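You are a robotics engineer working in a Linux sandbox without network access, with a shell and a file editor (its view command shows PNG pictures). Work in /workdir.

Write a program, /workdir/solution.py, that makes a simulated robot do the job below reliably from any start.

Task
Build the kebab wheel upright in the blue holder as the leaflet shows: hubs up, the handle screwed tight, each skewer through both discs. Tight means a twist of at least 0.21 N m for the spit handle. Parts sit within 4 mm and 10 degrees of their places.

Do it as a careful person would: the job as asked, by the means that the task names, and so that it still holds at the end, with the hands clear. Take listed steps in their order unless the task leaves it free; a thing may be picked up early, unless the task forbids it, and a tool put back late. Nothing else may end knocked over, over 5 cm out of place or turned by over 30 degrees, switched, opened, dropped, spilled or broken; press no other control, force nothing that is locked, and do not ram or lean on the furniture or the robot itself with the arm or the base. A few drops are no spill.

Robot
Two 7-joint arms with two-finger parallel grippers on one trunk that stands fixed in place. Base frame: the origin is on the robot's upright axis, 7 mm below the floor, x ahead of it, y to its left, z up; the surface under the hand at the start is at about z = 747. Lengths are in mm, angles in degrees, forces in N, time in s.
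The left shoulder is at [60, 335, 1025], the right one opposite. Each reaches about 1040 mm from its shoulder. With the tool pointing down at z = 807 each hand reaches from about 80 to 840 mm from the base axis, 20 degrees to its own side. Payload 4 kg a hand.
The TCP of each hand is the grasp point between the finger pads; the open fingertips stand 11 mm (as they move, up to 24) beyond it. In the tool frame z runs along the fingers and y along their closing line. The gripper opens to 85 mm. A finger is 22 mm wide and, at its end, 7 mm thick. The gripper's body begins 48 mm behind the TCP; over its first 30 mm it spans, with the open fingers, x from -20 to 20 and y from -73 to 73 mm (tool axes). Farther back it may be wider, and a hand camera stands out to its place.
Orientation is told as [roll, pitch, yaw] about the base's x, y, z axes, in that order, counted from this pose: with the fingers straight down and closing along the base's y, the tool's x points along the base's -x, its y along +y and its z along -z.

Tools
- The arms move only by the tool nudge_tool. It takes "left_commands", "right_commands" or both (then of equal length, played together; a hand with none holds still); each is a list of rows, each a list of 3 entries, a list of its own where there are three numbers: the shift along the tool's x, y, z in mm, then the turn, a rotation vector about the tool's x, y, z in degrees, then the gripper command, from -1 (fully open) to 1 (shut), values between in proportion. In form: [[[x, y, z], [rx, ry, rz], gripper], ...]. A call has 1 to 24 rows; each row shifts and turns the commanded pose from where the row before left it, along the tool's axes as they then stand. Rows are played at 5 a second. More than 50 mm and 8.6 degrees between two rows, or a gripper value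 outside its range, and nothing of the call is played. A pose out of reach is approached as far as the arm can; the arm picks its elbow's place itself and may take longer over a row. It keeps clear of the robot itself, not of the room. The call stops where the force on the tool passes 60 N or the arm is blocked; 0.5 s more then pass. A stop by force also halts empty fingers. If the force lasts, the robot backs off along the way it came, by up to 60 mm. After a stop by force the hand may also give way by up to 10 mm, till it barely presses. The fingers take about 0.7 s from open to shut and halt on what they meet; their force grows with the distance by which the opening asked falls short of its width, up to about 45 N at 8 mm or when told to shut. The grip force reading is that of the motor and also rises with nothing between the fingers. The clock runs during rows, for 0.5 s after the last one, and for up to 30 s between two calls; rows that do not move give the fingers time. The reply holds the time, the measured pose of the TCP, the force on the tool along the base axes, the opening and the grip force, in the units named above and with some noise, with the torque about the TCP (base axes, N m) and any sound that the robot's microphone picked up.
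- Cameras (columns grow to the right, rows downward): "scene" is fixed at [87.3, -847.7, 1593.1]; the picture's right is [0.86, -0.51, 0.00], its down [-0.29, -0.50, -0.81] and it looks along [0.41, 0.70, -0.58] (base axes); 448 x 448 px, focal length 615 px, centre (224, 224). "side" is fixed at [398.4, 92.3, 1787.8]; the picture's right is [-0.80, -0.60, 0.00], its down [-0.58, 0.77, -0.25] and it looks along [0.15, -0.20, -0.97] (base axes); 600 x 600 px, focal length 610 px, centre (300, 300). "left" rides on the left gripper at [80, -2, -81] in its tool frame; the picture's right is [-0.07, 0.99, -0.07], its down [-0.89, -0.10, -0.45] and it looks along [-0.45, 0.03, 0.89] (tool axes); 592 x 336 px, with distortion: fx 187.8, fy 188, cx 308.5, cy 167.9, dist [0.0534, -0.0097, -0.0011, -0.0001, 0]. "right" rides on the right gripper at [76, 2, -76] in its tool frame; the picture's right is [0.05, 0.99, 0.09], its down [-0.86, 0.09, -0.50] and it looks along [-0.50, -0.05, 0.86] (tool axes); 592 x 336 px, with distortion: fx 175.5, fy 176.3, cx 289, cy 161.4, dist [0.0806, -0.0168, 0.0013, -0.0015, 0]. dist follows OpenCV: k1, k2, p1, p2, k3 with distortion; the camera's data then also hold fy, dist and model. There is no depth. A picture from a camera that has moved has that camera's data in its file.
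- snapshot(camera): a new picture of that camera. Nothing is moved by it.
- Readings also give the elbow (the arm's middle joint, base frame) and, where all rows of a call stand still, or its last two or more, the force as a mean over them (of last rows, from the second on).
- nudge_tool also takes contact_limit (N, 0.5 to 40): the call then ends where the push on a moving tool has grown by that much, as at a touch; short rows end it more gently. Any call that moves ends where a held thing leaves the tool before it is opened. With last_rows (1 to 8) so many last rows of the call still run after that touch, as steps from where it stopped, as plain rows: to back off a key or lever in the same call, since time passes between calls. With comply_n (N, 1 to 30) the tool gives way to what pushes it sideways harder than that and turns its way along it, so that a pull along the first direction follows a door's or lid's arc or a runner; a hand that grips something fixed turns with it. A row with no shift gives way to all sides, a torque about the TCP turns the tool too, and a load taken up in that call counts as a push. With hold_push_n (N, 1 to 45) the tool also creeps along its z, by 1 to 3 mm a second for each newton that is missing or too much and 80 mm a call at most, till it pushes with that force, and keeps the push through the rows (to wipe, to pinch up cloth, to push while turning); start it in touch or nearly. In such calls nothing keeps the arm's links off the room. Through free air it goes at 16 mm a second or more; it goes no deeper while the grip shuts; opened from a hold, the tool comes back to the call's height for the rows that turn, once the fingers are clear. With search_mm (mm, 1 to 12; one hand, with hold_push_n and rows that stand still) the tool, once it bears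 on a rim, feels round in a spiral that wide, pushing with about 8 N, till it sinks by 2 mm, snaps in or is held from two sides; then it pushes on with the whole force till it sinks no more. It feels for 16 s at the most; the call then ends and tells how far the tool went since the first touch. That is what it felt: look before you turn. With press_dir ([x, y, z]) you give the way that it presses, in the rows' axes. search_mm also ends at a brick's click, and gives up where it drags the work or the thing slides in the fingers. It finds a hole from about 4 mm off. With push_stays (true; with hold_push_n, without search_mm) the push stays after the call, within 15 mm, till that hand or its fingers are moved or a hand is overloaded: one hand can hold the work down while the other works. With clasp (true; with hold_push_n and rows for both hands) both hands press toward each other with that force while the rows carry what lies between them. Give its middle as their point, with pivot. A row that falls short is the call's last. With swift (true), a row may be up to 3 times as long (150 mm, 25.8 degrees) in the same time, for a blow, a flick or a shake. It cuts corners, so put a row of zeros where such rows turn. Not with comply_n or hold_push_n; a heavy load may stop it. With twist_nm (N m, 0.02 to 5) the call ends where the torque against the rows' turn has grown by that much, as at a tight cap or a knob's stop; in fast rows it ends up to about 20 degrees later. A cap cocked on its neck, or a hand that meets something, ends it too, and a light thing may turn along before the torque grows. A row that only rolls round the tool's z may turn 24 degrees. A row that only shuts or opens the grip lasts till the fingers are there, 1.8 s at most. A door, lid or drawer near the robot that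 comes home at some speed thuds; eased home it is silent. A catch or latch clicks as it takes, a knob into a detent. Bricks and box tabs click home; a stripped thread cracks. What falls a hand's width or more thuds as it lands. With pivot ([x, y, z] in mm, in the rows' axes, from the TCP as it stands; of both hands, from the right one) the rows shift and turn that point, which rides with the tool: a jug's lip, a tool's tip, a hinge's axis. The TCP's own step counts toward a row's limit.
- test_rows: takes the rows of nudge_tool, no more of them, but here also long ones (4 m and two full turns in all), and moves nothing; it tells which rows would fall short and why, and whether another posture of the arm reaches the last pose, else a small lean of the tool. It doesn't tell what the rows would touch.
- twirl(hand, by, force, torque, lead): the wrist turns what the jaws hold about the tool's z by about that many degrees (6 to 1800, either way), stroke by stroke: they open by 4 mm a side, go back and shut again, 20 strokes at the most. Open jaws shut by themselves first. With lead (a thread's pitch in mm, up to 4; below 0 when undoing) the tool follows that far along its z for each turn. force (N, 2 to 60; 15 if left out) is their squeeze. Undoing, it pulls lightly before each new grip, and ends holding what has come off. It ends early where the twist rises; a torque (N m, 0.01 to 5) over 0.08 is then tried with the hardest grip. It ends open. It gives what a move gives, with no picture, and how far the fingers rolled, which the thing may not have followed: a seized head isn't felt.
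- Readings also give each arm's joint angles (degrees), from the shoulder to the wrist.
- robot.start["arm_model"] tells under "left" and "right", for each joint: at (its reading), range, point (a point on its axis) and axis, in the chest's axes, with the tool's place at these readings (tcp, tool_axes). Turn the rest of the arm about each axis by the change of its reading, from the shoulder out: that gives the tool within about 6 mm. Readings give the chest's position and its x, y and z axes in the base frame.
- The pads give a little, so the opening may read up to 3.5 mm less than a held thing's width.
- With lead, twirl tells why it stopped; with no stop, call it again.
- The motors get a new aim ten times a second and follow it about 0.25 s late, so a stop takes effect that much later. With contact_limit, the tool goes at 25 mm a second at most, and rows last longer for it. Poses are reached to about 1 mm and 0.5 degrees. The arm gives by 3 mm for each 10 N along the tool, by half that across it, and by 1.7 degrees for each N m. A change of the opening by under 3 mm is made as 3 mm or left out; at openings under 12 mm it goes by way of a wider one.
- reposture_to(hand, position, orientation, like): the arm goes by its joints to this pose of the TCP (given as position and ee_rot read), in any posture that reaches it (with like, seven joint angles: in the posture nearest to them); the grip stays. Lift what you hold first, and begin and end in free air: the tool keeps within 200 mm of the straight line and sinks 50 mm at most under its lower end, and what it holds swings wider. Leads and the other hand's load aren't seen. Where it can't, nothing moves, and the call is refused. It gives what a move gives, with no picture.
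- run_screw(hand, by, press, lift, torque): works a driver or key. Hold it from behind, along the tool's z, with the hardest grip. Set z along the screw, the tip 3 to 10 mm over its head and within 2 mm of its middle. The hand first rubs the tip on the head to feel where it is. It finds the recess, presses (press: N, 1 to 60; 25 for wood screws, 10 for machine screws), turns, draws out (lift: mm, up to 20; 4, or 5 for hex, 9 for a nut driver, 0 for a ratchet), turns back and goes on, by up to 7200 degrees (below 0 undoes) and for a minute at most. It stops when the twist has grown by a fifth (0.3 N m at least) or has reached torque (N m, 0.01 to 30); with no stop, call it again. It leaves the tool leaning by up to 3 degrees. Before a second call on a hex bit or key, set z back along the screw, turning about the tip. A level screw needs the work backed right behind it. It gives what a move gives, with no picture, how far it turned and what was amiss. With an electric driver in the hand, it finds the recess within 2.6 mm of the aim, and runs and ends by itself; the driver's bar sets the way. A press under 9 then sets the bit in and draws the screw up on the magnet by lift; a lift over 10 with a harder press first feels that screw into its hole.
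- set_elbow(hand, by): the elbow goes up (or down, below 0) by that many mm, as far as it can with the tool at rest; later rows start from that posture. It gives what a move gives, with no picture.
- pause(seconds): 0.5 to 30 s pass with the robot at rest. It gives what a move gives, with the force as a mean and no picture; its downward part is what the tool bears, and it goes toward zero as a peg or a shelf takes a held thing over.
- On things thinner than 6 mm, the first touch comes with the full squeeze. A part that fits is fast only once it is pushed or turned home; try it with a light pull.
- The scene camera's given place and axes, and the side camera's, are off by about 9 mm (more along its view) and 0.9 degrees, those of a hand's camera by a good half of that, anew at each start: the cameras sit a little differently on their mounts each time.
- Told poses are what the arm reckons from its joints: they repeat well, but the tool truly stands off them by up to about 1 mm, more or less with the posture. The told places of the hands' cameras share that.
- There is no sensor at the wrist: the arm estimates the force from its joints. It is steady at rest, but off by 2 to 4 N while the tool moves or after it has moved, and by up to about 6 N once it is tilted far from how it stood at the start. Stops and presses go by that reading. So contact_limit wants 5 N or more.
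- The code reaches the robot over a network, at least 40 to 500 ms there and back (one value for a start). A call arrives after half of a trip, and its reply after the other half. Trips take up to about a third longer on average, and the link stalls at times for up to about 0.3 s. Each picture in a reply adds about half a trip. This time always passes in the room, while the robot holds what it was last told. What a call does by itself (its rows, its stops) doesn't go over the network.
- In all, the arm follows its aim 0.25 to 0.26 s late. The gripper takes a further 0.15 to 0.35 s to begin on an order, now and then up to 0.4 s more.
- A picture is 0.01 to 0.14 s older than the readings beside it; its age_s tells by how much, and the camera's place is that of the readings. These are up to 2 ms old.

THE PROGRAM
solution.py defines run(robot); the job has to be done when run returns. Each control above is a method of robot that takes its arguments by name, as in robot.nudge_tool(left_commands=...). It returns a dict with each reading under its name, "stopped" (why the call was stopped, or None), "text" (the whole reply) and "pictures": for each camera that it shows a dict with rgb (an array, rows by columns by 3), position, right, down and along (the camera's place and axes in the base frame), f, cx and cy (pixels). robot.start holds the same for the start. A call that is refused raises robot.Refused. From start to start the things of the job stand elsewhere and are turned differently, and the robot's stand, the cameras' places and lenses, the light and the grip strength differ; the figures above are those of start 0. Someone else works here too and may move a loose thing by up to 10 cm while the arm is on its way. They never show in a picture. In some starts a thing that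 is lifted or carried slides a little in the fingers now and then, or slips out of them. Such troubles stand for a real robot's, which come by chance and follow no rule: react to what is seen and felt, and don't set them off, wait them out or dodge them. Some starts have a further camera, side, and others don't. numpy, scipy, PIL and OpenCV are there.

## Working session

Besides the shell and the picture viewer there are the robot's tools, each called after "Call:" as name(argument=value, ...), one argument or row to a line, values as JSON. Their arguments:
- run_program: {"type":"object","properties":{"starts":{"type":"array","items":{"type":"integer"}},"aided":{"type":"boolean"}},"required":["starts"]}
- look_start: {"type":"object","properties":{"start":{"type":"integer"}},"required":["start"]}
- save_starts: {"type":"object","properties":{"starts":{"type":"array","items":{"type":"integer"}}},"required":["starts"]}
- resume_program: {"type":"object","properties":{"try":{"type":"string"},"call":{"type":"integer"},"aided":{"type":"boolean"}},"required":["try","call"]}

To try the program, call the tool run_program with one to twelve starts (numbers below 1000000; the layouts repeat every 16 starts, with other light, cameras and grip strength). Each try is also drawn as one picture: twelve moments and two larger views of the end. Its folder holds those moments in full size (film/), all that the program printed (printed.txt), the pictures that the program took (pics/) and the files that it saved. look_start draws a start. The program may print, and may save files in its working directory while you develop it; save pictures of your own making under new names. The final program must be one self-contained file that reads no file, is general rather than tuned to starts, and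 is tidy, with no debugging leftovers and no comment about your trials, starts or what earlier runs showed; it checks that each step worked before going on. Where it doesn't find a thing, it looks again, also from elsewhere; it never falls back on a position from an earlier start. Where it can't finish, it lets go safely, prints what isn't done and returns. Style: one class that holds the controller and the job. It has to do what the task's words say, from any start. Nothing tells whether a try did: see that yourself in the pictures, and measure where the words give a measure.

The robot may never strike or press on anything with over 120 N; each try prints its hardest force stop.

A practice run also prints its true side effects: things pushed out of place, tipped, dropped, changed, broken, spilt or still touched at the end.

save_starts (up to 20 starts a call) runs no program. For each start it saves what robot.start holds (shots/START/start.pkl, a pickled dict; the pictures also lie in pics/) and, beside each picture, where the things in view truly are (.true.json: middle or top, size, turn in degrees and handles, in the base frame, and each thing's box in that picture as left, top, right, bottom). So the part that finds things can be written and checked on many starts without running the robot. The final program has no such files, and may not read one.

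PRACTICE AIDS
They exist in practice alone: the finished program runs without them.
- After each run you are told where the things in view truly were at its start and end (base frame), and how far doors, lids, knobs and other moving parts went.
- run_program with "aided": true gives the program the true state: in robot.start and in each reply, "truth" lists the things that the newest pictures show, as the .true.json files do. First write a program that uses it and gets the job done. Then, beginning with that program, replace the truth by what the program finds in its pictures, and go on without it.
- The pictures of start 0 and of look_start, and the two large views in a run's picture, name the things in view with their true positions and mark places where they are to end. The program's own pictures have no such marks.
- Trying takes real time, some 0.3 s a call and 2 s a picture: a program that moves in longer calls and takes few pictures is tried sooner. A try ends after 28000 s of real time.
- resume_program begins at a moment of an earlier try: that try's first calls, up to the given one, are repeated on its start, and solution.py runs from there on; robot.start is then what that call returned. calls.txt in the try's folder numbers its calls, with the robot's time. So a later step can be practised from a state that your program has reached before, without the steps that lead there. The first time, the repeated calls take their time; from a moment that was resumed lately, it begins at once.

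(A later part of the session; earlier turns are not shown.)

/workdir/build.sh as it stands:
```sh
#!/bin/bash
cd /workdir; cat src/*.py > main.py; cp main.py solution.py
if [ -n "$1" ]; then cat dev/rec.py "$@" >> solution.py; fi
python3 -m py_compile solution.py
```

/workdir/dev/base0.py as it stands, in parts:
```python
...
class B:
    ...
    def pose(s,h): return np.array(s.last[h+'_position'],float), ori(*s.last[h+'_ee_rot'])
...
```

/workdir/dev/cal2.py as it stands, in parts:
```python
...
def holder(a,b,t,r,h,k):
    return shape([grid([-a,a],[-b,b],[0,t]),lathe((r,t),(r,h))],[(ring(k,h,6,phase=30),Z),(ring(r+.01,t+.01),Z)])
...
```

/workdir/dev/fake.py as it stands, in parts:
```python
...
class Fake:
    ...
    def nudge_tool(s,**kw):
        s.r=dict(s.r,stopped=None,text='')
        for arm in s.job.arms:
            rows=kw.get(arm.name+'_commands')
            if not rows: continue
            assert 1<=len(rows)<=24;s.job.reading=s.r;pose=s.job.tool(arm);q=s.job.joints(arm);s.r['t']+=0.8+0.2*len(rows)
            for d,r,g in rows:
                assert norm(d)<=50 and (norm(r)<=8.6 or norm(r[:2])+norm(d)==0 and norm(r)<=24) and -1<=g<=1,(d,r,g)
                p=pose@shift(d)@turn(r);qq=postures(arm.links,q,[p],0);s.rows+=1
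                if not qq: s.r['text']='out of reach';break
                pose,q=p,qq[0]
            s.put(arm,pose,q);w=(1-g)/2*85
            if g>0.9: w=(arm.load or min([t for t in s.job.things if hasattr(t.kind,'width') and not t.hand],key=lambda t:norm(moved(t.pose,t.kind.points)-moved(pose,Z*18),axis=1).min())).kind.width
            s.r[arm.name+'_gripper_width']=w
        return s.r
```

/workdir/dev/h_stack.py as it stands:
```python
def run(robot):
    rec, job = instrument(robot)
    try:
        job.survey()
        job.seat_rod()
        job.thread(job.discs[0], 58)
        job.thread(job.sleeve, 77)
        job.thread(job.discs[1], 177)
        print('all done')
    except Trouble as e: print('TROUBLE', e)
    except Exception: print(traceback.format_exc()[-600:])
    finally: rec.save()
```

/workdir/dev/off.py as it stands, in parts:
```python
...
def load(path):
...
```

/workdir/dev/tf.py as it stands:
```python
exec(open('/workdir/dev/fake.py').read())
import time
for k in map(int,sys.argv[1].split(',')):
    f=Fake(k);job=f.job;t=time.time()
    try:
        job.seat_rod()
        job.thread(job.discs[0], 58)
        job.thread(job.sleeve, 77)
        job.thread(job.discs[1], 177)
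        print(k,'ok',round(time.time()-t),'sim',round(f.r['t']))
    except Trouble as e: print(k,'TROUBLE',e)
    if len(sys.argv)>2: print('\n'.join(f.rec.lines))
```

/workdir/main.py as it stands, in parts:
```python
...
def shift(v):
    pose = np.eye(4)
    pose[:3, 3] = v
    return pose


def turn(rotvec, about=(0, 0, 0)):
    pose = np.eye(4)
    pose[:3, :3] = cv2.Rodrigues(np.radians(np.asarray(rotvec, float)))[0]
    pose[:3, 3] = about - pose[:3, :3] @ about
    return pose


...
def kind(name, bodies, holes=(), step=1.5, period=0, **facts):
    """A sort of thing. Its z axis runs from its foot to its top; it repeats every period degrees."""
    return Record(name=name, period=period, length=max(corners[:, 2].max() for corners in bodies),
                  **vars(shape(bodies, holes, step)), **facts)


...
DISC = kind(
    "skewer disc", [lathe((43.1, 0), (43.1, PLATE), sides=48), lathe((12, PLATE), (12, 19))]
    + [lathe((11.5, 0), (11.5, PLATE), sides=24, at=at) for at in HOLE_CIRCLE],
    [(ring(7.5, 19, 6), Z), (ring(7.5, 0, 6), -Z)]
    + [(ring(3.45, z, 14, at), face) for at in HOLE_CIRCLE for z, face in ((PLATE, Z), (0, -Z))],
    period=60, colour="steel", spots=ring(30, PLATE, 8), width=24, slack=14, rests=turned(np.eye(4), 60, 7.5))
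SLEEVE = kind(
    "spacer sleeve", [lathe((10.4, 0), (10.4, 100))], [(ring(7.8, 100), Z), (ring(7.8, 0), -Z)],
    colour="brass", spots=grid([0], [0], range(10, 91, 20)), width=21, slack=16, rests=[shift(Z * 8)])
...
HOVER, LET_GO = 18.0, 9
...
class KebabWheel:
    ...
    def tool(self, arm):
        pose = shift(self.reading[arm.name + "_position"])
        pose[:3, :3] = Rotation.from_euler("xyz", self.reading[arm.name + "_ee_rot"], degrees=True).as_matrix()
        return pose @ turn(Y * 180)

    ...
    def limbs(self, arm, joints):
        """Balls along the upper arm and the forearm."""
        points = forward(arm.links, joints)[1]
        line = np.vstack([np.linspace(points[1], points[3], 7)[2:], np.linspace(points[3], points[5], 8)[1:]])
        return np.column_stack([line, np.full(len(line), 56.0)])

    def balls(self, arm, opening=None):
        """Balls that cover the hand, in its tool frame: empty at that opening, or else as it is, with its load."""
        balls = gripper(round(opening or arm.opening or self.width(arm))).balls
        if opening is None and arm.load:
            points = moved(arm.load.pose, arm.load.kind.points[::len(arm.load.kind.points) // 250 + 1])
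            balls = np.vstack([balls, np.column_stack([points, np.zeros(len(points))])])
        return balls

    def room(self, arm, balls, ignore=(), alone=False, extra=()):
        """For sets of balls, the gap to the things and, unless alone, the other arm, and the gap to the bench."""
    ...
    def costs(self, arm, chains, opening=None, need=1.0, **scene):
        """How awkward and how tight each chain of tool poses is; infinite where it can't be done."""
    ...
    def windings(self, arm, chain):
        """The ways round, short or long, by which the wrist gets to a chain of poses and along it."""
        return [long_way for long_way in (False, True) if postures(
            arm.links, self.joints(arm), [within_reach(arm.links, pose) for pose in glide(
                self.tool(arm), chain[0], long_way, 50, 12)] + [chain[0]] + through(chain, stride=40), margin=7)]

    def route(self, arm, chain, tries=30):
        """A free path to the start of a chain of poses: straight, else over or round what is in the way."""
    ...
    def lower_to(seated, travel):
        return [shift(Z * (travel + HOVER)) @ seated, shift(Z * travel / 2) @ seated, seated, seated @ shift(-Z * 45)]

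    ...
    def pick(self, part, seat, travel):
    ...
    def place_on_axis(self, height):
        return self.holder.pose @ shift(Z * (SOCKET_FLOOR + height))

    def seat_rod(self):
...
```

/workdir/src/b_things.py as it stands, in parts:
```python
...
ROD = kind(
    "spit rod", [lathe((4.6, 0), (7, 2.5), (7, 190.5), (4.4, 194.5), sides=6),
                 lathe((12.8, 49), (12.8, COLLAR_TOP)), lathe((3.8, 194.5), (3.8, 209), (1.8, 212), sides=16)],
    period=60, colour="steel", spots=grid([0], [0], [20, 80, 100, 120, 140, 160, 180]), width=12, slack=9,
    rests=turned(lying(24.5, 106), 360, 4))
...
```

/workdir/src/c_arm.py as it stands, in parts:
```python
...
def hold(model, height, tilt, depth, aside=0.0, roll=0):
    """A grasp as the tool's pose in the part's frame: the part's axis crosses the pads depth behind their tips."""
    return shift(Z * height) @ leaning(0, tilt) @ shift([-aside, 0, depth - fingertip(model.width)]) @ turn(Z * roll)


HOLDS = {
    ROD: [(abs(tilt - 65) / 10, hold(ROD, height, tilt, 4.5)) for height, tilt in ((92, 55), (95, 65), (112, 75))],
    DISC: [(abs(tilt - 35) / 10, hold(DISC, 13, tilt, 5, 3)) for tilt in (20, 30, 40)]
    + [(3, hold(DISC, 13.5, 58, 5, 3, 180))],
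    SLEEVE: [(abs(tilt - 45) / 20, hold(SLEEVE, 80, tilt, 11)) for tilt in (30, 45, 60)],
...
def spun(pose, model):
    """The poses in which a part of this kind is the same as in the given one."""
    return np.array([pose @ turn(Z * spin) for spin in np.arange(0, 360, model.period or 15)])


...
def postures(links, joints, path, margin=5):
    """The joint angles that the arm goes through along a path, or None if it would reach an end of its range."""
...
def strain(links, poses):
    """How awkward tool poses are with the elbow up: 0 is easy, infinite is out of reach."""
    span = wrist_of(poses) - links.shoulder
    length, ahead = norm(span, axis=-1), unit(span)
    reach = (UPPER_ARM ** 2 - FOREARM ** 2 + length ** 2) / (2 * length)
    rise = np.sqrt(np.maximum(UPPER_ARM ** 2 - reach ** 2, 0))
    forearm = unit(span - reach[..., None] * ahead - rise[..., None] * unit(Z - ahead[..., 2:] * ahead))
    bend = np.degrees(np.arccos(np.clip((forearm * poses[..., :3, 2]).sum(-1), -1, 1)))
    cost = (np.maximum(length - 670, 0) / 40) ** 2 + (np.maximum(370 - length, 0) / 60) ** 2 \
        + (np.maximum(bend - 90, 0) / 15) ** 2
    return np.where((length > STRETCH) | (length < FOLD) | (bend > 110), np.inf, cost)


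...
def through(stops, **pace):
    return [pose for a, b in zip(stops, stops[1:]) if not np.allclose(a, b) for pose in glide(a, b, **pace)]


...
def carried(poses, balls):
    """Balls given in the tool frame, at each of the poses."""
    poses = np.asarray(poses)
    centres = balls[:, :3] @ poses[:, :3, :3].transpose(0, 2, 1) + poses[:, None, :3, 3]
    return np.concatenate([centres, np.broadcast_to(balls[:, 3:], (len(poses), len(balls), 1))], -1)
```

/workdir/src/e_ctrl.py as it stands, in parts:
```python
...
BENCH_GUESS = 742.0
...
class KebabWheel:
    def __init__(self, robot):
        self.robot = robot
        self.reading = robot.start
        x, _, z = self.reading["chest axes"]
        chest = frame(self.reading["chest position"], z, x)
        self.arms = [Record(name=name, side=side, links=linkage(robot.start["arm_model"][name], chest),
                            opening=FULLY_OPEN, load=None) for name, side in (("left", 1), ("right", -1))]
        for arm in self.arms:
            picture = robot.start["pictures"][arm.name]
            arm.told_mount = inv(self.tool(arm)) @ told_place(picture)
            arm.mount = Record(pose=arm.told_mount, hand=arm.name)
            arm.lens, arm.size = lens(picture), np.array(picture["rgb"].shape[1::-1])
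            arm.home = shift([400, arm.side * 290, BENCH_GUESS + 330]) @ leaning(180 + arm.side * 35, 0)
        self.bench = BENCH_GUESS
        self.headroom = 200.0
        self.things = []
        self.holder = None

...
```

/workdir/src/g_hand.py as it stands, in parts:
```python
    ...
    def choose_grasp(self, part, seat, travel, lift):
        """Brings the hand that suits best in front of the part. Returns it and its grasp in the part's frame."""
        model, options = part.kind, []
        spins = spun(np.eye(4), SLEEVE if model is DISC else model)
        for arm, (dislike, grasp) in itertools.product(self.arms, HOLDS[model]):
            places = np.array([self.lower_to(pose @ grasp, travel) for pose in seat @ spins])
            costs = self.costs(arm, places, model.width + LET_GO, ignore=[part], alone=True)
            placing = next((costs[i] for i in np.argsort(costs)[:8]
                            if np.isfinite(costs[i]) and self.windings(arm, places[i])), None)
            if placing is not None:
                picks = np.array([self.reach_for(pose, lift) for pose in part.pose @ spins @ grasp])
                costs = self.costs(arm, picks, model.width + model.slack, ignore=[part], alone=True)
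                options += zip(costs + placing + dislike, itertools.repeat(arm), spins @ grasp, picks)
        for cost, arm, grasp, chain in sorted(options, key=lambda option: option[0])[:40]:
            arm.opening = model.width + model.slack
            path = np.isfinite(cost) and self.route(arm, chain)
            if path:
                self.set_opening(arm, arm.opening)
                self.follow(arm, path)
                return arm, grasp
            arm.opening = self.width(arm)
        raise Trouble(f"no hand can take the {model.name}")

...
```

View /workdir/view/a.png

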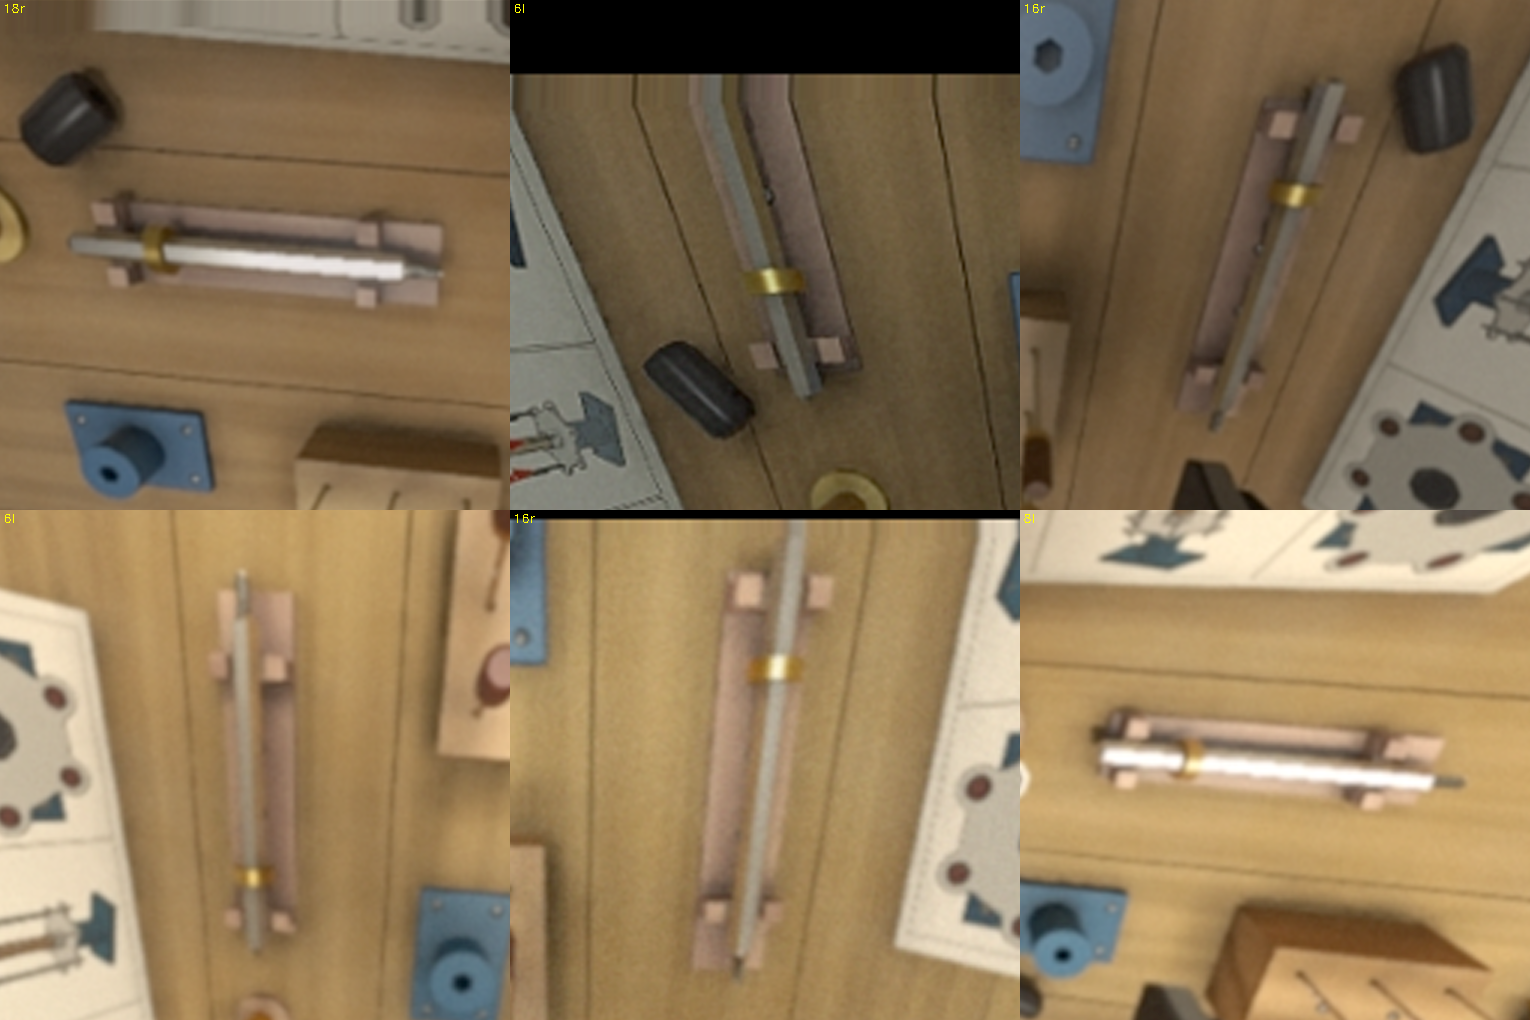

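```bash
cd /workdir && python3 - <<'E'
s=open('src/c_arm.py').read()
s=s.replace('''    ROD: [(abs(tilt - 65) / 10, hold(ROD, height, tilt, 4.5)) for height, tilt in ((92, 55), (95, 65), (112, 75))],''','''    ROD: [(abs(tilt - 65) / 10, turn(Z * 30) @ hold(ROD, height, tilt, 7))
          for height, tilt in ((92, 55), (95, 65), (112, 75))],''')
open('src/c_arm.py','w').write(s)
s=open('src/b_things.py').read()
s=s.replace('width=12, slack=9','width=14, slack=10')
open('src/b_things.py','w').write(s)
E
./build.sh dev/h_stack.py; export OMP_NUM_THREADS=1 OPENBLAS_NUM_THREADS=1; python3 dev/tf.py 1 v 2>&1 | cut -c1-200 | tail -70
```

```text
1 TROUBLE the right hand has no free way
   0     0 > seat_rod
   0     0  > bring spit rod
   0     0   > pick spit rod
   3     6    set_opening right [-135. -395.  330.] az 33 tilt 0 cam 145 w 24.0 F [0.0, 0.0, 0.0]
   4    11    choose_grasp right [ 140. -125.   89.] az -90 tilt 25 cam 90 w 24.0 F [0.0, 0.0, 0.0] [  8.  60. -21.  57.  -6.  57.  76.]
   5    11    measure 0.6 rod [ 140.3 -105.7   23.8] tilt 90.0 yaw -29.7
   8    16    set_opening right [ 140. -102.   40.] az -90 tilt 25 cam 90 w 14.0 F [0.0, 0.0, 0.0]
  13    34   watch left [ 28. 162. 206.] az 90 tilt 45 cam 90 w 85.0 F [0.0, 0.0, 0.0]
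  15    34  sight 
                0.60 rod* [  0.   0. 170.] tilt 0.0 yaw -0.0 
                0.60 holder [-0.  0. 23.] tilt 0.0 yaw 0.0
  17    39  lower -0.0 right [-16.   0.  99.] az 180 tilt 65 cam 180 w 14.0 F [0.0, 0.0, 0.0]
  18    40  set_opening right [-16.   0.  99.] az 180 tilt 65 cam 180 w 23.0 F [0.0, 0.0, 0.0]
  21    42  sight 
                0.60 holder [-0.  0. 23.] tilt 0.0 yaw 0.0 
                0.60 rod [ -0.   0. 103.] tilt 0.0 yaw 0.0
  21    42 > thread skewer disc
  21    42  > bring skewer disc
  21    42   > pick skewer disc
  25    56    set_opening right [-135. -395.  330.] az 53 tilt 0 cam 145 w 38.0 F [0.0, 0.0, 0.0]
  26    61    choose_grasp right [-156.  153.   72.] az 171 tilt 40 cam 171 w 38.0 F [0.0, 0.0, 0.0] [88. 62. 22. 63. 25. 56. 79.]
  27    61    measure 0.6 disc [-111.2  145.8    9.9] tilt 0.0 yaw 6.3
  30    67    set_opening right [-121.  147.   30.] az 171 tilt 40 cam 171 w 24.0 F [0.0, 0.0, 0.0]
  31    69   TROUBLE in bring the right hand has no free way
  31    69  TROUBLE in thread the right hand has no free way
```

```bash
cd /workdir && python3 - <<'E'
s=open('dev/fake.py').read()
s=s.replace('''                p=pose@shift(d)@turn(r);qq''','''                p=pose@shift(d)@turn(r)
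                if 'contact_limit' in kw and arm.load:
                    L=p@arm.load.pose;j=s.job;n=arm.load.kind.name
                    z=j.bench+{'spit rod':9,'skewer disc':67 if j.sleeve.pose[2,3]<j.bench+20 else 186,'spacer sleeve':86,'spit handle':214,'kebab skewer':53.5}[n]
                    if L[2,3]<z and norm(L[:2,3]-j.holder.pose[:2,3])<55: p=shift(Z*(z-L[2,3]))@p;s.r['stopped']='touch'
                qq''').replace('''                pose,q=p,qq[0]
''','''                pose,q=p,qq[0]
                if s.r['stopped']: break
''')
open('dev/fake.py','w').write(s)
E
cat > /tmp/d.py <<'E'
exec(open('/workdir/dev/fake.py').read())
f=Fake(1);self=job=f.job
job.seat_rod()
part=job.discs[0];height=58;travel=212-58;seat=self.place_on_axis(height)
arm = self.pick(part, seat, travel)
chains = np.array([self.lower_to(pose @ inv(part.pose), travel) for pose in spun(seat, part.kind)])
c=self.costs(arm, chains, part.kind.width + LET_GO);print(c,[self.windings(arm,ch) for ch in chains])
op=self.passable
def pas(arm,path,then):
    poses = [self.tool(arm), *path]
    poses = np.array([poses[0], *through(poses, stride=13, swing=4)])
    g,l=self.room(arm, carried(poses, self.balls(arm)))
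    joints = postures(arm.links, self.joints(arm), path + then)
    print(g.round(),l.round(),joints and np.min(self.room(arm, np.array([self.limbs(arm, q) for q in joints[::-2]])),1))
    return op(arm,path,then)
self.passable=pas
self.route(arm,chains[c.argmin()],7)
E
python3 /tmp/d.py
```

```text
[3.59  inf  inf  inf  inf  inf] [[False, True], [True], [], [], [], [False]]
[26. 26. 26. 26. 25. 26. 21. 16. 12.  9.  8.  9. 11. 15. 20. 26. 22. 16. 10.  4. -1. -5. -2. -1.  3.  5.  2.  1.  6. 11. 18.] [ 35.  42.  48.  55.  61.  67.  74.  80.  87.  94. 100. 107. 113. 120. 127. 134. 140. 147. 154. 161. 168. 175. 182. 189. 196. 203. 210. 217. 225. 232. 239.] [  0.22 277.88]
[ 26.  26.  26.  26.  26.  26.  26.  26.  26.  26.  26.  25.  25.  25.  25.  25.  22.  20.  18.  16.  14.  13.  11.  10.   9.   4.  -4. -11. -16.  -9. -11.  -7.  -6.  -6.  -4.  -5.  -9. -12. -15.
 -11.  -6.  -5.  -3.   2.  12.  15.  18.  18.  18.  19.  16.  13.  12.  12.  10.   8.   8.   8.   7.   6.   4.   3.   3.   5.   6.   8.  11.  13.  11.  10.   8.   7.   5.   4.   4.   4.   5.   7.
   9.  11.  13.  16.  18.] [ 35.  35.  35.  35.  35.  35.  35.  35.  35.  35.  36.  36.  37.  38.  39.  40.  42.  44.  45.  47.  50.  52.  55.  57.  59.  60.  61.  63.  65.  66.  68.  70.  73.  75.  77.  80.  82.  85.  88.
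  91.  94.  97. 100. 103. 106. 109. 112. 115. 116. 118. 120. 122. 124. 126. 128. 131. 133. 136. 138. 141. 144. 148. 151. 155. 158. 162. 166. 170. 174. 178. 183. 187. 192. 196. 201. 206. 210. 214.
 219. 224. 229. 234. 239.] [ -5.12 252.35]
[26. 26. 26. 26. 26. 26. 19. 11.  3. -3. -6. -9. -9. -8. -5. -0.  6. 14. 22. 18. 11.  5. -1. -5. -1.  2.  8.  5.  5.  8. 12. 18.] [ 35.  48.  60.  73.  85.  91.  96. 101. 106. 112. 117. 123. 128. 133. 139. 145. 150. 156. 161. 167. 173. 179. 185. 190. 196. 202. 208. 214. 220. 227. 233. 239.] [ -3.5  271.09]
[ 26.  26.  26.  26.  26.  26.  26.  26.  26.  23.  20.  17.  14.  11.   8.   6.   4.   1.  -1.  -2.  -4.  -5.  -6.  -7.  -8.  -9.  -9.  -9.  -9. -16. -16. -22. -21. -20. -18. -16. -16. -17. -17.
 -17. -15. -18. -19. -18. -16. -14.  -5.   1.   7.  12.  17.  18.  18.  19.  19.  17.  15.  15.  14.  15.  14.  13.  13.  12.  12.  12.  13.  14.  15.  16.  15.  14.  12.  10.   9.   9.   8.   7.
   7.   7.   9.  10.  12.  13.  15.  16.  18.] [ 35.  48.  60.  73.  85.  85.  84.  83.  82.  82.  81.  80.  80.  80.  80.  80.  80.  80.  81.  81.  82.  83.  84.  86.  87.  89.  91.  93.  94.  95.  96.  96.  98.  99. 100. 102. 103. 105. 107.
 108. 110. 112. 114. 117. 119. 122. 124. 126. 129. 132. 134. 136. 137. 138. 139. 141. 142. 144. 146. 147. 149. 151. 153. 155. 158. 160. 163. 166. 169. 172. 176. 179. 183. 186. 190. 194. 198. 202.
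 206. 210. 214. 217. 222. 226. 230. 234. 239.] [-13.15 271.09]
[ 26.  26.  26.  26.  26.  26.  24.  16.   8.  -2. -11. -19. -23. -28. -29. -27. -23. -16.  -8.   1.  12.  17.  13.   6.   1.  -2.  -0.   4.  10.   9.  11.  14.  18.] [ 35.  48.  60.  73.  85.  98. 110. 123. 135. 139. 143. 147. 151. 155. 159. 163. 167. 171. 175. 179. 184. 188. 192. 197. 201. 206. 210. 215. 220. 224. 229. 234. 239.] [ -8.52 277.78]
[ 26.  26.  26.  26.  26.  26.  24.  16.   8.   5.   2.  -1.  -4.  -6.  -9. -12. -14. -16. -18. -20. -22. -22. -24. -25. -27. -28. -28. -29. -29. -29. -28. -28. -27. -26. -25. -28. -31. -29. -27.
 -25. -23. -21. -22. -22. -24. -26. -28. -27. -21. -14.  -8.   1.   7.   9.  11.  12.  15.  14.  15.  16.  19.  23.  22.  22.  22.  21.  21.  21.  22.  22.  23.  23.  21.  19.  18.  17.  16.  14.
  13.  12.  11.  11.  11.  11.  12.  13.  14.  15.  16.  17.  18.] [ 35.  48.  60.  73.  85.  98. 110. 123. 135. 134. 132. 131. 130. 128. 127. 126. 125. 124. 124. 123. 123. 122. 122. 122. 122. 123. 123. 124. 125. 126. 128. 129. 129. 129. 130. 130. 131. 131. 132.
 133. 134. 135. 136. 137. 138. 140. 141. 143. 145. 147. 148. 150. 152. 154. 156. 157. 158. 158. 159. 160. 160. 162. 163. 164. 165. 166. 168. 169. 171. 173. 175. 178. 180. 183. 185. 188. 191. 194.
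 197. 201. 204. 207. 211. 214. 217. 221. 224. 228. 231. 235. 239.] [-17.06 271.09]
[ 26.  26.  26.  26.  26.  26.  24.  16.   8.  -0.  -8. -16. -24. -37. -42. -46. -43. -39. -24.  -7.  -3.   4.   8.   2.   5.  12.  15.  15.  18.] [ 35.  48.  60.  73.  85.  98. 110. 123. 135. 148. 160. 173. 185. 188. 191. 193. 196. 199. 202. 205. 209. 212. 216. 219. 223. 227. 231. 235. 239.] [ -8.51 277.74]
[ 26.  26.  26.  26.  26.  26.  24.  16.   8.  -0.  -8. -16. -24. -27. -29. -32. -34. -37. -38. -39. -40. -41. -42. -43. -44. -45. -46. -46. -45. -45. -44. -44. -43. -43. -42. -42. -41. -40. -38.
 -36. -35. -35. -33. -36. -33. -34. -32. -35. -31. -26. -26. -26. -20. -13.  -7.  -0.   1.   4.   5.   5.   7.  12.  12.  12.  15.  20.  24.  25.  26.  25.  25.  25.  26.  25.  25.  25.  25.  24.
  23.  22.  20.  19.  18.  17.  16.  16.  16.  16.  16.  16.  16.  16.  17.  17.  18.] [ 35.  48.  60.  73.  85.  98. 110. 123. 135. 148. 160. 173. 185. 183. 181. 179. 177. 175. 174. 172. 170. 169. 168. 166. 165. 164. 164. 163. 163. 162. 162. 163. 163. 164. 164. 165. 165. 164. 164.
 164. 163. 163. 164. 164. 164. 165. 165. 166. 166. 167. 168. 169. 170. 172. 173. 174. 175. 177. 178. 179. 178. 178. 178. 178. 179. 179. 180. 180. 181. 181. 182. 183. 185. 186. 188. 189. 191. 193.
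 195. 197. 200. 202. 205. 207. 210. 213. 216. 218. 221. 224. 226. 229. 232. 236. 239.] [-13.87 271.09]
[ 26.  26.  26.  26.  26.  26.  26.  26.  23.  17.  11.   5.  -1.  -7. -13. -19. -25. -25. -35. -36. -36. -44. -54. -61. -59. -55. -41. -24. -17. -11.  -1.  11.  16.  16.  18.  21.  18.  18.] [ 35.  45.  54.  64.  73.  83.  93. 102. 112. 121. 131. 140. 150. 159. 169. 178. 188. 197. 207. 216. 226. 235. 235. 234. 234. 234. 234. 233. 233. 234. 234. 234. 235. 235. 236. 237. 238. 239.] None
[ 26.  26.  26.  26.  26.  26.  26.  26.  23.  17.  11.   5.  -1.  -7. -13. -19. -25. -25. -35. -36. -36. -44. -44. -45. -47. -50. -54. -57. -61. -62. -62. -61. -61. -60. -60. -59. -59. -58. -58.
 -57. -57. -56. -53. -49. -46. -42. -41. -40. -39. -36. -35. -39. -34. -38. -37. -32. -32. -29. -21. -16. -13. -10. -11.  -8.  -6.  -2.  -3.  -2.  -0.   4.   3.   3.   4.  10.  11.  16.  21.  25.
  25.  25.  25.  25.  25.  25.  25.  25.  25.  25.  25.  25.  24.  23.  22.  22.  21.  20.  20.  19.  19.  18.  18.  18.  18.  18.] [ 35.  45.  54.  64.  73.  83.  93. 102. 112. 121. 131. 140. 150. 159. 169. 178. 188. 197. 207. 216. 226. 235. 233. 230. 227. 225. 222. 220. 218. 215. 213. 211. 210. 208. 206. 205. 204. 203. 202.
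 201. 201. 201. 201. 201. 201. 200. 199. 198. 197. 196. 196. 195. 195. 195. 194. 194. 194. 195. 195. 195. 195. 196. 197. 197. 198. 199. 199. 200. 200. 199. 198. 198. 197. 197. 197. 197. 197. 197.
 197. 197. 197. 198. 199. 200. 201. 202. 203. 205. 207. 208. 210. 212. 214. 216. 218. 221. 223. 225. 227. 229. 231. 234. 236. 239.] [  1.33 277.47]
[ 26.  26.  26.  26.  26.  26.  26.  26.  24.  18.  13.   7.   1.  -5. -10. -17. -23. -25. -30. -36. -36. -39. -47. -47. -47. -56. -58. -58. -75. -73. -65. -47. -36. -30. -26. -20. -12.  -4.   7.
  15.  26.  26.  26.  26.  26.  26.  26.  18.] [ 35.  45.  54.  63.  72.  82.  91. 100. 109. 119. 128. 137. 146. 156. 165. 174. 184. 193. 202. 211. 221. 230. 239. 248. 258. 267. 276. 285. 285. 284. 283. 283. 282. 282. 282. 282. 282. 282. 282.
 283. 283. 284. 285. 285. 274. 262. 251. 239.] None
[ 26.  26.  26.  26.  26.  26.  26.  26.  24.  18.  13.   7.   1.  -5. -10. -17. -23. -25. -30. -36. -36. -39. -47. -47. -47. -56. -58. -58. -62. -65. -68. -71. -75. -76. -76. -77. -77. -73. -70.
 -67. -66. -66. -65. -62. -59. -56. -52. -49. -48. -55. -51. -47. -46. -49. -48. -49. -46. -49. -45. -36. -35. -32. -27. -30. -31. -23. -16. -18. -20. -21. -21. -18. -16. -14. -13.  -9.  -5.   0.
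   6.  12.  11.  12.  13.  13.  13.  14.  16.  18.  21.  23.  24.  26.  26.  26.  26.  26.  26.  26.  26.  26.  26.  26.  26.  26.  26.  26.  26.  26.  26.  26.  26.  26.  26.  18.] [ 35.  45.  54.  63.  72.  82.  91. 100. 109. 119. 128. 137. 146. 156. 165. 174. 184. 193. 202. 211. 221. 230. 239. 248. 258. 267. 276. 285. 283. 280. 277. 275. 272. 270. 267. 265. 263. 261. 259.
 257. 256. 254. 253. 252. 251. 251. 250. 250. 250. 250. 250. 249. 248. 247. 246. 245. 244. 244. 243. 243. 243. 243. 243. 243. 243. 243. 244. 244. 245. 245. 246. 247. 247. 248. 248. 247. 246. 246.
 245. 245. 245. 244. 244. 244. 244. 244. 245. 245. 246. 247. 248. 249. 251. 252. 254. 255. 257. 259. 261. 263. 265. 267. 269. 271. 273. 275. 278. 280. 283. 285. 274. 262. 251. 239.] [  4.8  277.48]
[ 26.  26.  26.  26.  26.  26.  26.  26.  25.  19.  14.   8.   2.  -4.  -9. -15. -21. -27. -27. -36. -39. -39. -44. -50. -50. -52. -61. -62. -62. -69. -73. -74. -71. -67. -62. -56. -57. -57. -42.
 -30. -24. -13.  -9.  -0.  11.  12.  18.  26.  26.  26.  26.  26.  26.  26.  26.  26.  26.  18.] [ 35.  44.  54.  63.  72.  81.  90.  99. 108. 117. 126. 135. 144. 154. 163. 172. 181. 190. 199. 208. 217. 226. 235. 244. 254. 263. 272. 281. 290. 299. 308. 317. 326. 335. 335. 334. 333. 333. 332.
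 332. 332. 332. 332. 332. 332. 333. 333. 334. 335. 335. 323. 311. 299. 287. 275. 263. 251. 239.] None
[ 26.  26.  26.  26.  26.  26.  26.  26.  25.  19.  14.   8.   2.  -4.  -9. -15. -21. -27. -27. -36. -39. -39. -44. -50. -50. -52. -61. -62. -62. -69. -73. -74. -71. -67. -67. -67. -67. -65. -62.
 -59. -56. -56. -56. -56. -56. -56. -57. -57. -57. -57. -57. -57. -57. -57. -57. -56. -52. -50. -50. -56. -53. -54. -54. -52. -43. -34. -32. -35. -33. -28. -24. -18. -16. -16. -13. -14. -16. -12.
 -13. -10.  -7.  -3.   2.   8.  12.  12.  11.  12.  11.  11.  11.  11.  12.  11.  12.  11.  12.  13.  11.  11.  13.  17.  20.  22.  23.  24.  26.  26.  26.  26.  26.  26.  26.  26.  26.  26.  26.
  26.  26.  26.  26.  26.  26.  18.] [ 35.  44.  54.  63.  72.  81.  90.  99. 108. 117. 126. 135. 144. 154. 163. 172. 181. 190. 199. 208. 217. 226. 235. 244. 254. 263. 272. 281. 290. 299. 308. 317. 326. 335. 333. 330. 327. 325. 322.
 320. 317. 315. 313. 311. 309. 307. 306. 304. 303. 302. 301. 301. 300. 300. 300. 300. 300. 299. 298. 297. 296. 295. 294. 294. 293. 293. 293. 293. 293. 293. 293. 293. 294. 294. 295. 295. 296. 297.
 297. 298. 298. 297. 296. 296. 295. 295. 295. 294. 294. 294. 294. 294. 295. 295. 296. 297. 298. 299. 301. 302. 304. 305. 307. 309. 311. 313. 315. 317. 319. 321. 323. 325. 328. 330. 333. 335. 323.
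 311. 299. 287. 275. 263. 251. 239.] [  2.16 277.42]
```

```bash
cd /workdir && python3 - <<'E'
s=open('src/c_arm.py').read()
s=s.replace('''    DISC: [(abs(tilt - 35) / 10, hold(DISC, 13, tilt, 5, 3)) for tilt in (20, 30, 40)]
    + [(3, hold(DISC, 13.5, 58, 5, 3, 180))],''','''    DISC: [(dislike, turn(Z * spin) @ hold(DISC, 13, tilt, 5, 3, roll)) for spin in (0, 20, 40)
           for dislike, tilt, roll in ((1.5, 20, 0), (0.5, 30, 0), (0.5, 40, 0), (3, 58, 180))],''')
s=s.replace('''        + (np.maximum(bend - 90, 0) / 15) ** 2
''','''        + (np.maximum(bend - 90, 0) / 15) ** 2 + (np.maximum(abs(span[..., 1]) - 300, 0) / 80) ** 2
''')
open('src/c_arm.py','w').write(s)
s=open('src/g_hand.py').read()
s=s.replace('''spun(np.eye(4), SLEEVE if model is DISC else model)''','spun(np.eye(4), model)').replace(', alone=True','')
open('src/g_hand.py','w').write(s)
s=open('src/e_ctrl.py').read()
s=s.replace('shift([400, arm.side * 290, BENCH_GUESS + 330])','shift([380, arm.side * 370, BENCH_GUESS + 330])')
open('src/e_ctrl.py','w').write(s)
E
./build.sh dev/h_stack.py; export OMP_NUM_THREADS=1 OPENBLAS_NUM_THREADS=1; (python3 dev/tf.py 0,1,2,3,4,5 > /tmp/a.txt 2>&1 &  python3 dev/tf.py 6,7,8,9,10,11 > /tmp/b.txt 2>&1; wait); cat /tmp/a.txt /tmp/b.txt
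```

```text
0 ok 8 sim 189
1 ok 11 sim 193
2 TROUBLE no hand can take the spit rod
3 TROUBLE the right hand has no free way
4 ok 9 sim 190
5 ok 7 sim 203
6 TROUBLE the left hand has no free way
7 ok 13 sim 203
8 ok 22 sim 197
9 ok 9 sim 208
10 TROUBLE no hand can take the spit rod
11 TROUBLE no hand can take the spit rod
```

Call:
run_program(
  starts=[0,1,4,5],
  aided=true,
)

```text
start 0: the program ran to its end; ended at 265 s after 99 calls; force stops 0; side effects: none; picture: runs/006_start0/film.png
truly, at the start (base frame, mm): spit rod middle [707.0, -84.0, 772.0], turned -1.0 degrees; skewer disc middle [414.0, 43.0, 757.0], turned 84.0 degrees; skewer disc middle [618.0, 257.0, 757.0], turned -114.0 degrees; spacer sleeve middle [714.0, 87.0, 805.0], turned -91.0 degrees; kebab skewer middle [527.0, -125.0, 838.0], turned -91.0 degrees; kebab skewer middle [577.0, -126.0, 838.0], turned -91.0 degrees; kebab skewer middle [528.0, -170.0, 838.0], turned -91.0 degrees; kebab skewer middle [578.0, -171.0, 838.0], turned -91.0 degrees; kebab skewer middle [527.0, -218.0, 838.0], turned -91.0 degrees; kebab skewer middle [577.0, -218.0, 838.0], turned -91.0 degrees; spit handle middle [766.0, 14.0, 761.0], turned -58.0 degrees; gas valve middle [483.0, -364.0, 779.0], turned -38.0 degrees; gas valve middle [615.0, -348.0, 779.0], turned -100.0 degrees; gas valve middle [471.0, -430.0, 779.0], turned -58.0 degrees
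truly, at the end (base frame, mm): spit rod middle [568.0, 23.0, 863.0], turned 30.0 degrees; skewer disc middle [568.0, 23.0, 825.0], turned 30.0 degrees; skewer disc middle [638.0, 205.0, 757.0], turned -113.0 degrees; spacer sleeve middle [568.0, 23.0, 884.0], turned -46.0 degrees; kebab skewer middle [527.0, -125.0, 838.0], turned -91.0 degrees; kebab skewer middle [577.0, -126.0, 838.0], turned -91.0 degrees; kebab skewer middle [528.0, -170.0, 838.0], turned -91.0 degrees; kebab skewer middle [578.0, -171.0, 838.0], turned -91.0 degrees; kebab skewer middle [527.0, -218.0, 838.0], turned -91.0 degrees; kebab skewer middle [577.0, -218.0, 838.0], turned -91.0 degrees; spit handle middle [766.0, 14.0, 761.0], turned -58.0 degrees; gas valve middle [483.0, -364.0, 779.0], turned -38.0 degrees; gas valve middle [471.0, -430.0, 779.0], turned -58.0 degrees; gas valve middle [562.0, -468.0, 779.0], turned -60.0 degrees; gas valve middle [615.0, -348.0, 779.0], turned -100.0 degrees; leaflet middle [902.0, -56.0, 880.0], turned -92.0 degrees
TROUBLE the skewer disc is no longer where it was
real s 398 cpu 78

start 1: the program ran to its end; ended at 326 s after 122 calls; force stops 0; side effects: none; picture: runs/006_start1/film.png
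truly, at the start (base frame, mm): spit rod middle [676.0, 0.0, 765.0], turned 0.0 degrees; skewer disc middle [424.0, 251.0, 750.0], turned -144.0 degrees; skewer disc middle [571.0, 256.0, 750.0], turned 65.0 degrees; spacer sleeve middle [680.0, 171.0, 799.0], turned -90.0 degrees; kebab skewer middle [497.0, -44.0, 832.0], turned -90.0 degrees; kebab skewer middle [547.0, -44.0, 832.0], turned -90.0 degrees; kebab skewer middle [497.0, -89.0, 832.0], turned -90.0 degrees; kebab skewer middle [547.0, -89.0, 832.0], turned -90.0 degrees; kebab skewer middle [498.0, -136.0, 832.0], turned -90.0 degrees; kebab skewer middle [548.0, -136.0, 832.0], turned -90.0 degrees; spit handle middle [465.0, 126.0, 755.0], turned 73.0 degrees; gas valve middle [510.0, -259.0, 773.0], turned -88.0 degrees; gas valve middle [531.0, -322.0, 773.0], turned -121.0 degrees; gas valve middle [505.0, -399.0, 773.0], turned -127.0 degrees
truly, at the end (base frame, mm): spit rod middle [535.0, 105.0, 857.0], turned 30.0 degrees; skewer disc middle [535.0, 105.0, 818.0], turned -150.0 degrees; skewer disc middle [535.0, 105.0, 937.0], turned 149.0 degrees; spacer sleeve middle [536.0, 105.0, 878.0], turned -57.0 degrees; kebab skewer middle [497.0, -44.0, 832.0], turned -90.0 degrees; kebab skewer middle [547.0, -44.0, 832.0], turned -90.0 degrees; kebab skewer middle [497.0, -89.0, 832.0], turned -90.0 degrees; kebab skewer middle [547.0, -89.0, 832.0], turned -90.0 degrees; kebab skewer middle [498.0, -136.0, 832.0], turned -90.0 degrees; kebab skewer middle [548.0, -136.0, 832.0], turned -90.0 degrees; spit handle middle [465.0, 126.0, 755.0], turned 73.0 degrees; gas valve middle [510.0, -259.0, 773.0], turned -88.0 degrees; leaflet middle [869.0, 123.0, 874.0], turned -88.0 degrees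; gas valve middle [531.0, -322.0, 773.0], turned -121.0 degrees; igniter cell middle [682.0, -274.0, 770.0], turned -90.0 degrees
all done
real s 478 cpu 86

start 4: the program ran to its end; ended at 151 s after 58 calls; force stops 0; side effects: none; picture: runs/006_start4/film.png
truly, at the start (base frame, mm): spit rod middle [695.0, -135.0, 768.0], turned -1.0 degrees; skewer disc middle [382.0, 42.0, 753.0], turned -160.0 degrees; skewer disc middle [604.0, 189.0, 753.0], turned 32.0 degrees; spacer sleeve middle [704.0, 36.0, 801.0], turned -91.0 degrees; kebab skewer middle [515.0, -174.0, 834.0], turned -91.0 degrees; kebab skewer middle [565.0, -175.0, 834.0], turned -91.0 degrees; kebab skewer middle [515.0, -219.0, 834.0], turned -91.0 degrees; kebab skewer middle [565.0, -220.0, 834.0], turned -91.0 degrees; kebab skewer middle [514.0, -266.0, 834.0], turned -91.0 degrees; kebab skewer middle [564.0, -267.0, 834.0], turned -91.0 degrees; spit handle middle [557.0, 69.0, 757.0], turned -71.0 degrees; gas valve middle [466.0, -442.0, 775.0], turned -104.0 degrees; gas valve middle [580.0, -400.0, 775.0], turned -93.0 degrees
truly, at the end (base frame, mm): spit rod middle [558.0, -26.0, 859.0], turned 28.0 degrees; skewer disc middle [434.0, 28.0, 753.0], turned -141.0 degrees; skewer disc middle [604.0, 189.0, 753.0], turned 32.0 degrees; spacer sleeve middle [704.0, 36.0, 801.0], turned -91.0 degrees; kebab skewer middle [515.0, -174.0, 834.0], turned -91.0 degrees; kebab skewer middle [565.0, -175.0, 834.0], turned -91.0 degrees; kebab skewer middle [515.0, -219.0, 834.0], turned -91.0 degrees; kebab skewer middle [565.0, -220.0, 834.0], turned -91.0 degrees; kebab skewer middle [514.0, -266.0, 834.0], turned -91.0 degrees; kebab skewer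 middle [564.0, -267.0, 834.0], turned -91.0 degrees; spit handle middle [557.0, 69.0, 757.0], turned -71.0 degrees; gas valve middle [466.0, -442.0, 775.0], turned -104.0 degrees; gas valve middle [493.0, -522.0, 775.0], turned -92.0 degrees; gas valve middle [580.0, -400.0, 775.0], turned -93.0 degrees; gas valve middle [620.0, -518.0, 775.0], turned -140.0 degrees; igniter cell middle [694.0, -409.0, 772.0], turned -91.0 degrees
TROUBLE stopped in row 12 (left hand): the held thing left the tool; the commanded pose is now the measured one
real s 271 cpu 75

start 5: the program ran to its end; ended at 231 s after 84 calls; force stops 0; side effects: kb sleeve is still touched; picture: runs/006_start5/film.png
truly, at the start (base frame, mm): spit rod middle [764.0, -60.0, 762.0], turned -3.0 degrees; skewer disc middle [494.0, 138.0, 747.0], turned 164.0 degrees; skewer disc middle [783.0, 244.0, 747.0], turned 168.0 degrees; spacer sleeve middle [777.0, 111.0, 796.0], turned -93.0 degrees; kebab skewer middle [583.0, -94.0, 829.0], turned -93.0 degrees; kebab skewer middle [633.0, -96.0, 829.0], turned -93.0 degrees; kebab skewer middle [581.0, -139.0, 829.0], turned -93.0 degrees; kebab skewer middle [631.0, -141.0, 829.0], turned -93.0 degrees; kebab skewer middle [579.0, -186.0, 829.0], turned -93.0 degrees; kebab skewer middle [629.0, -188.0, 829.0], turned -93.0 degrees; spit handle middle [670.0, -23.0, 752.0], turned 157.0 degrees; gas valve middle [514.0, -330.0, 770.0], turned -111.0 degrees; gas valve middle [644.0, -309.0, 770.0], turned -121.0 degrees; gas valve middle [535.0, -461.0, 770.0], turned -103.0 degrees; gas valve middle [646.0, -423.0, 770.0], turned -71.0 degrees; igniter cell middle [756.0, -334.0, 767.0], turned -93.0 degrees
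truly, at the end (base frame, mm): spit rod middle [628.0, 54.0, 854.0], turned 27.0 degrees; skewer disc middle [629.0, 53.0, 816.0], turned -94.0 degrees; skewer disc middle [783.0, 244.0, 747.0], turned 168.0 degrees; spacer sleeve middle [628.0, 54.0, 875.0], turned -117.0 degrees; kebab skewer middle [583.0, -94.0, 829.0], turned -93.0 degrees; kebab skewer middle [633.0, -96.0, 829.0], turned -93.0 degrees; kebab skewer middle [581.0, -139.0, 829.0], turned -93.0 degrees; kebab skewer middle [631.0, -141.0, 829.0], turned -93.0 degrees; kebab skewer middle [579.0, -186.0, 829.0], turned -93.0 degrees; kebab skewer middle [629.0, -188.0, 829.0], turned -93.0 degrees; spit handle middle [670.0, -23.0, 752.0], turned 157.0 degrees; leaflet middle [943.0, -56.0, 871.0], turned -99.0 degrees; gas valve middle [644.0, -309.0, 770.0], turned -121.0 degrees; gas valve middle [514.0, -330.0, 770.0], turned -111.0 degrees; igniter cell middle [756.0, -334.0, 767.0], turned -93.0 degrees
TROUBLE the spacer sleeve doesn't go on
real s 365 cpu 76
```

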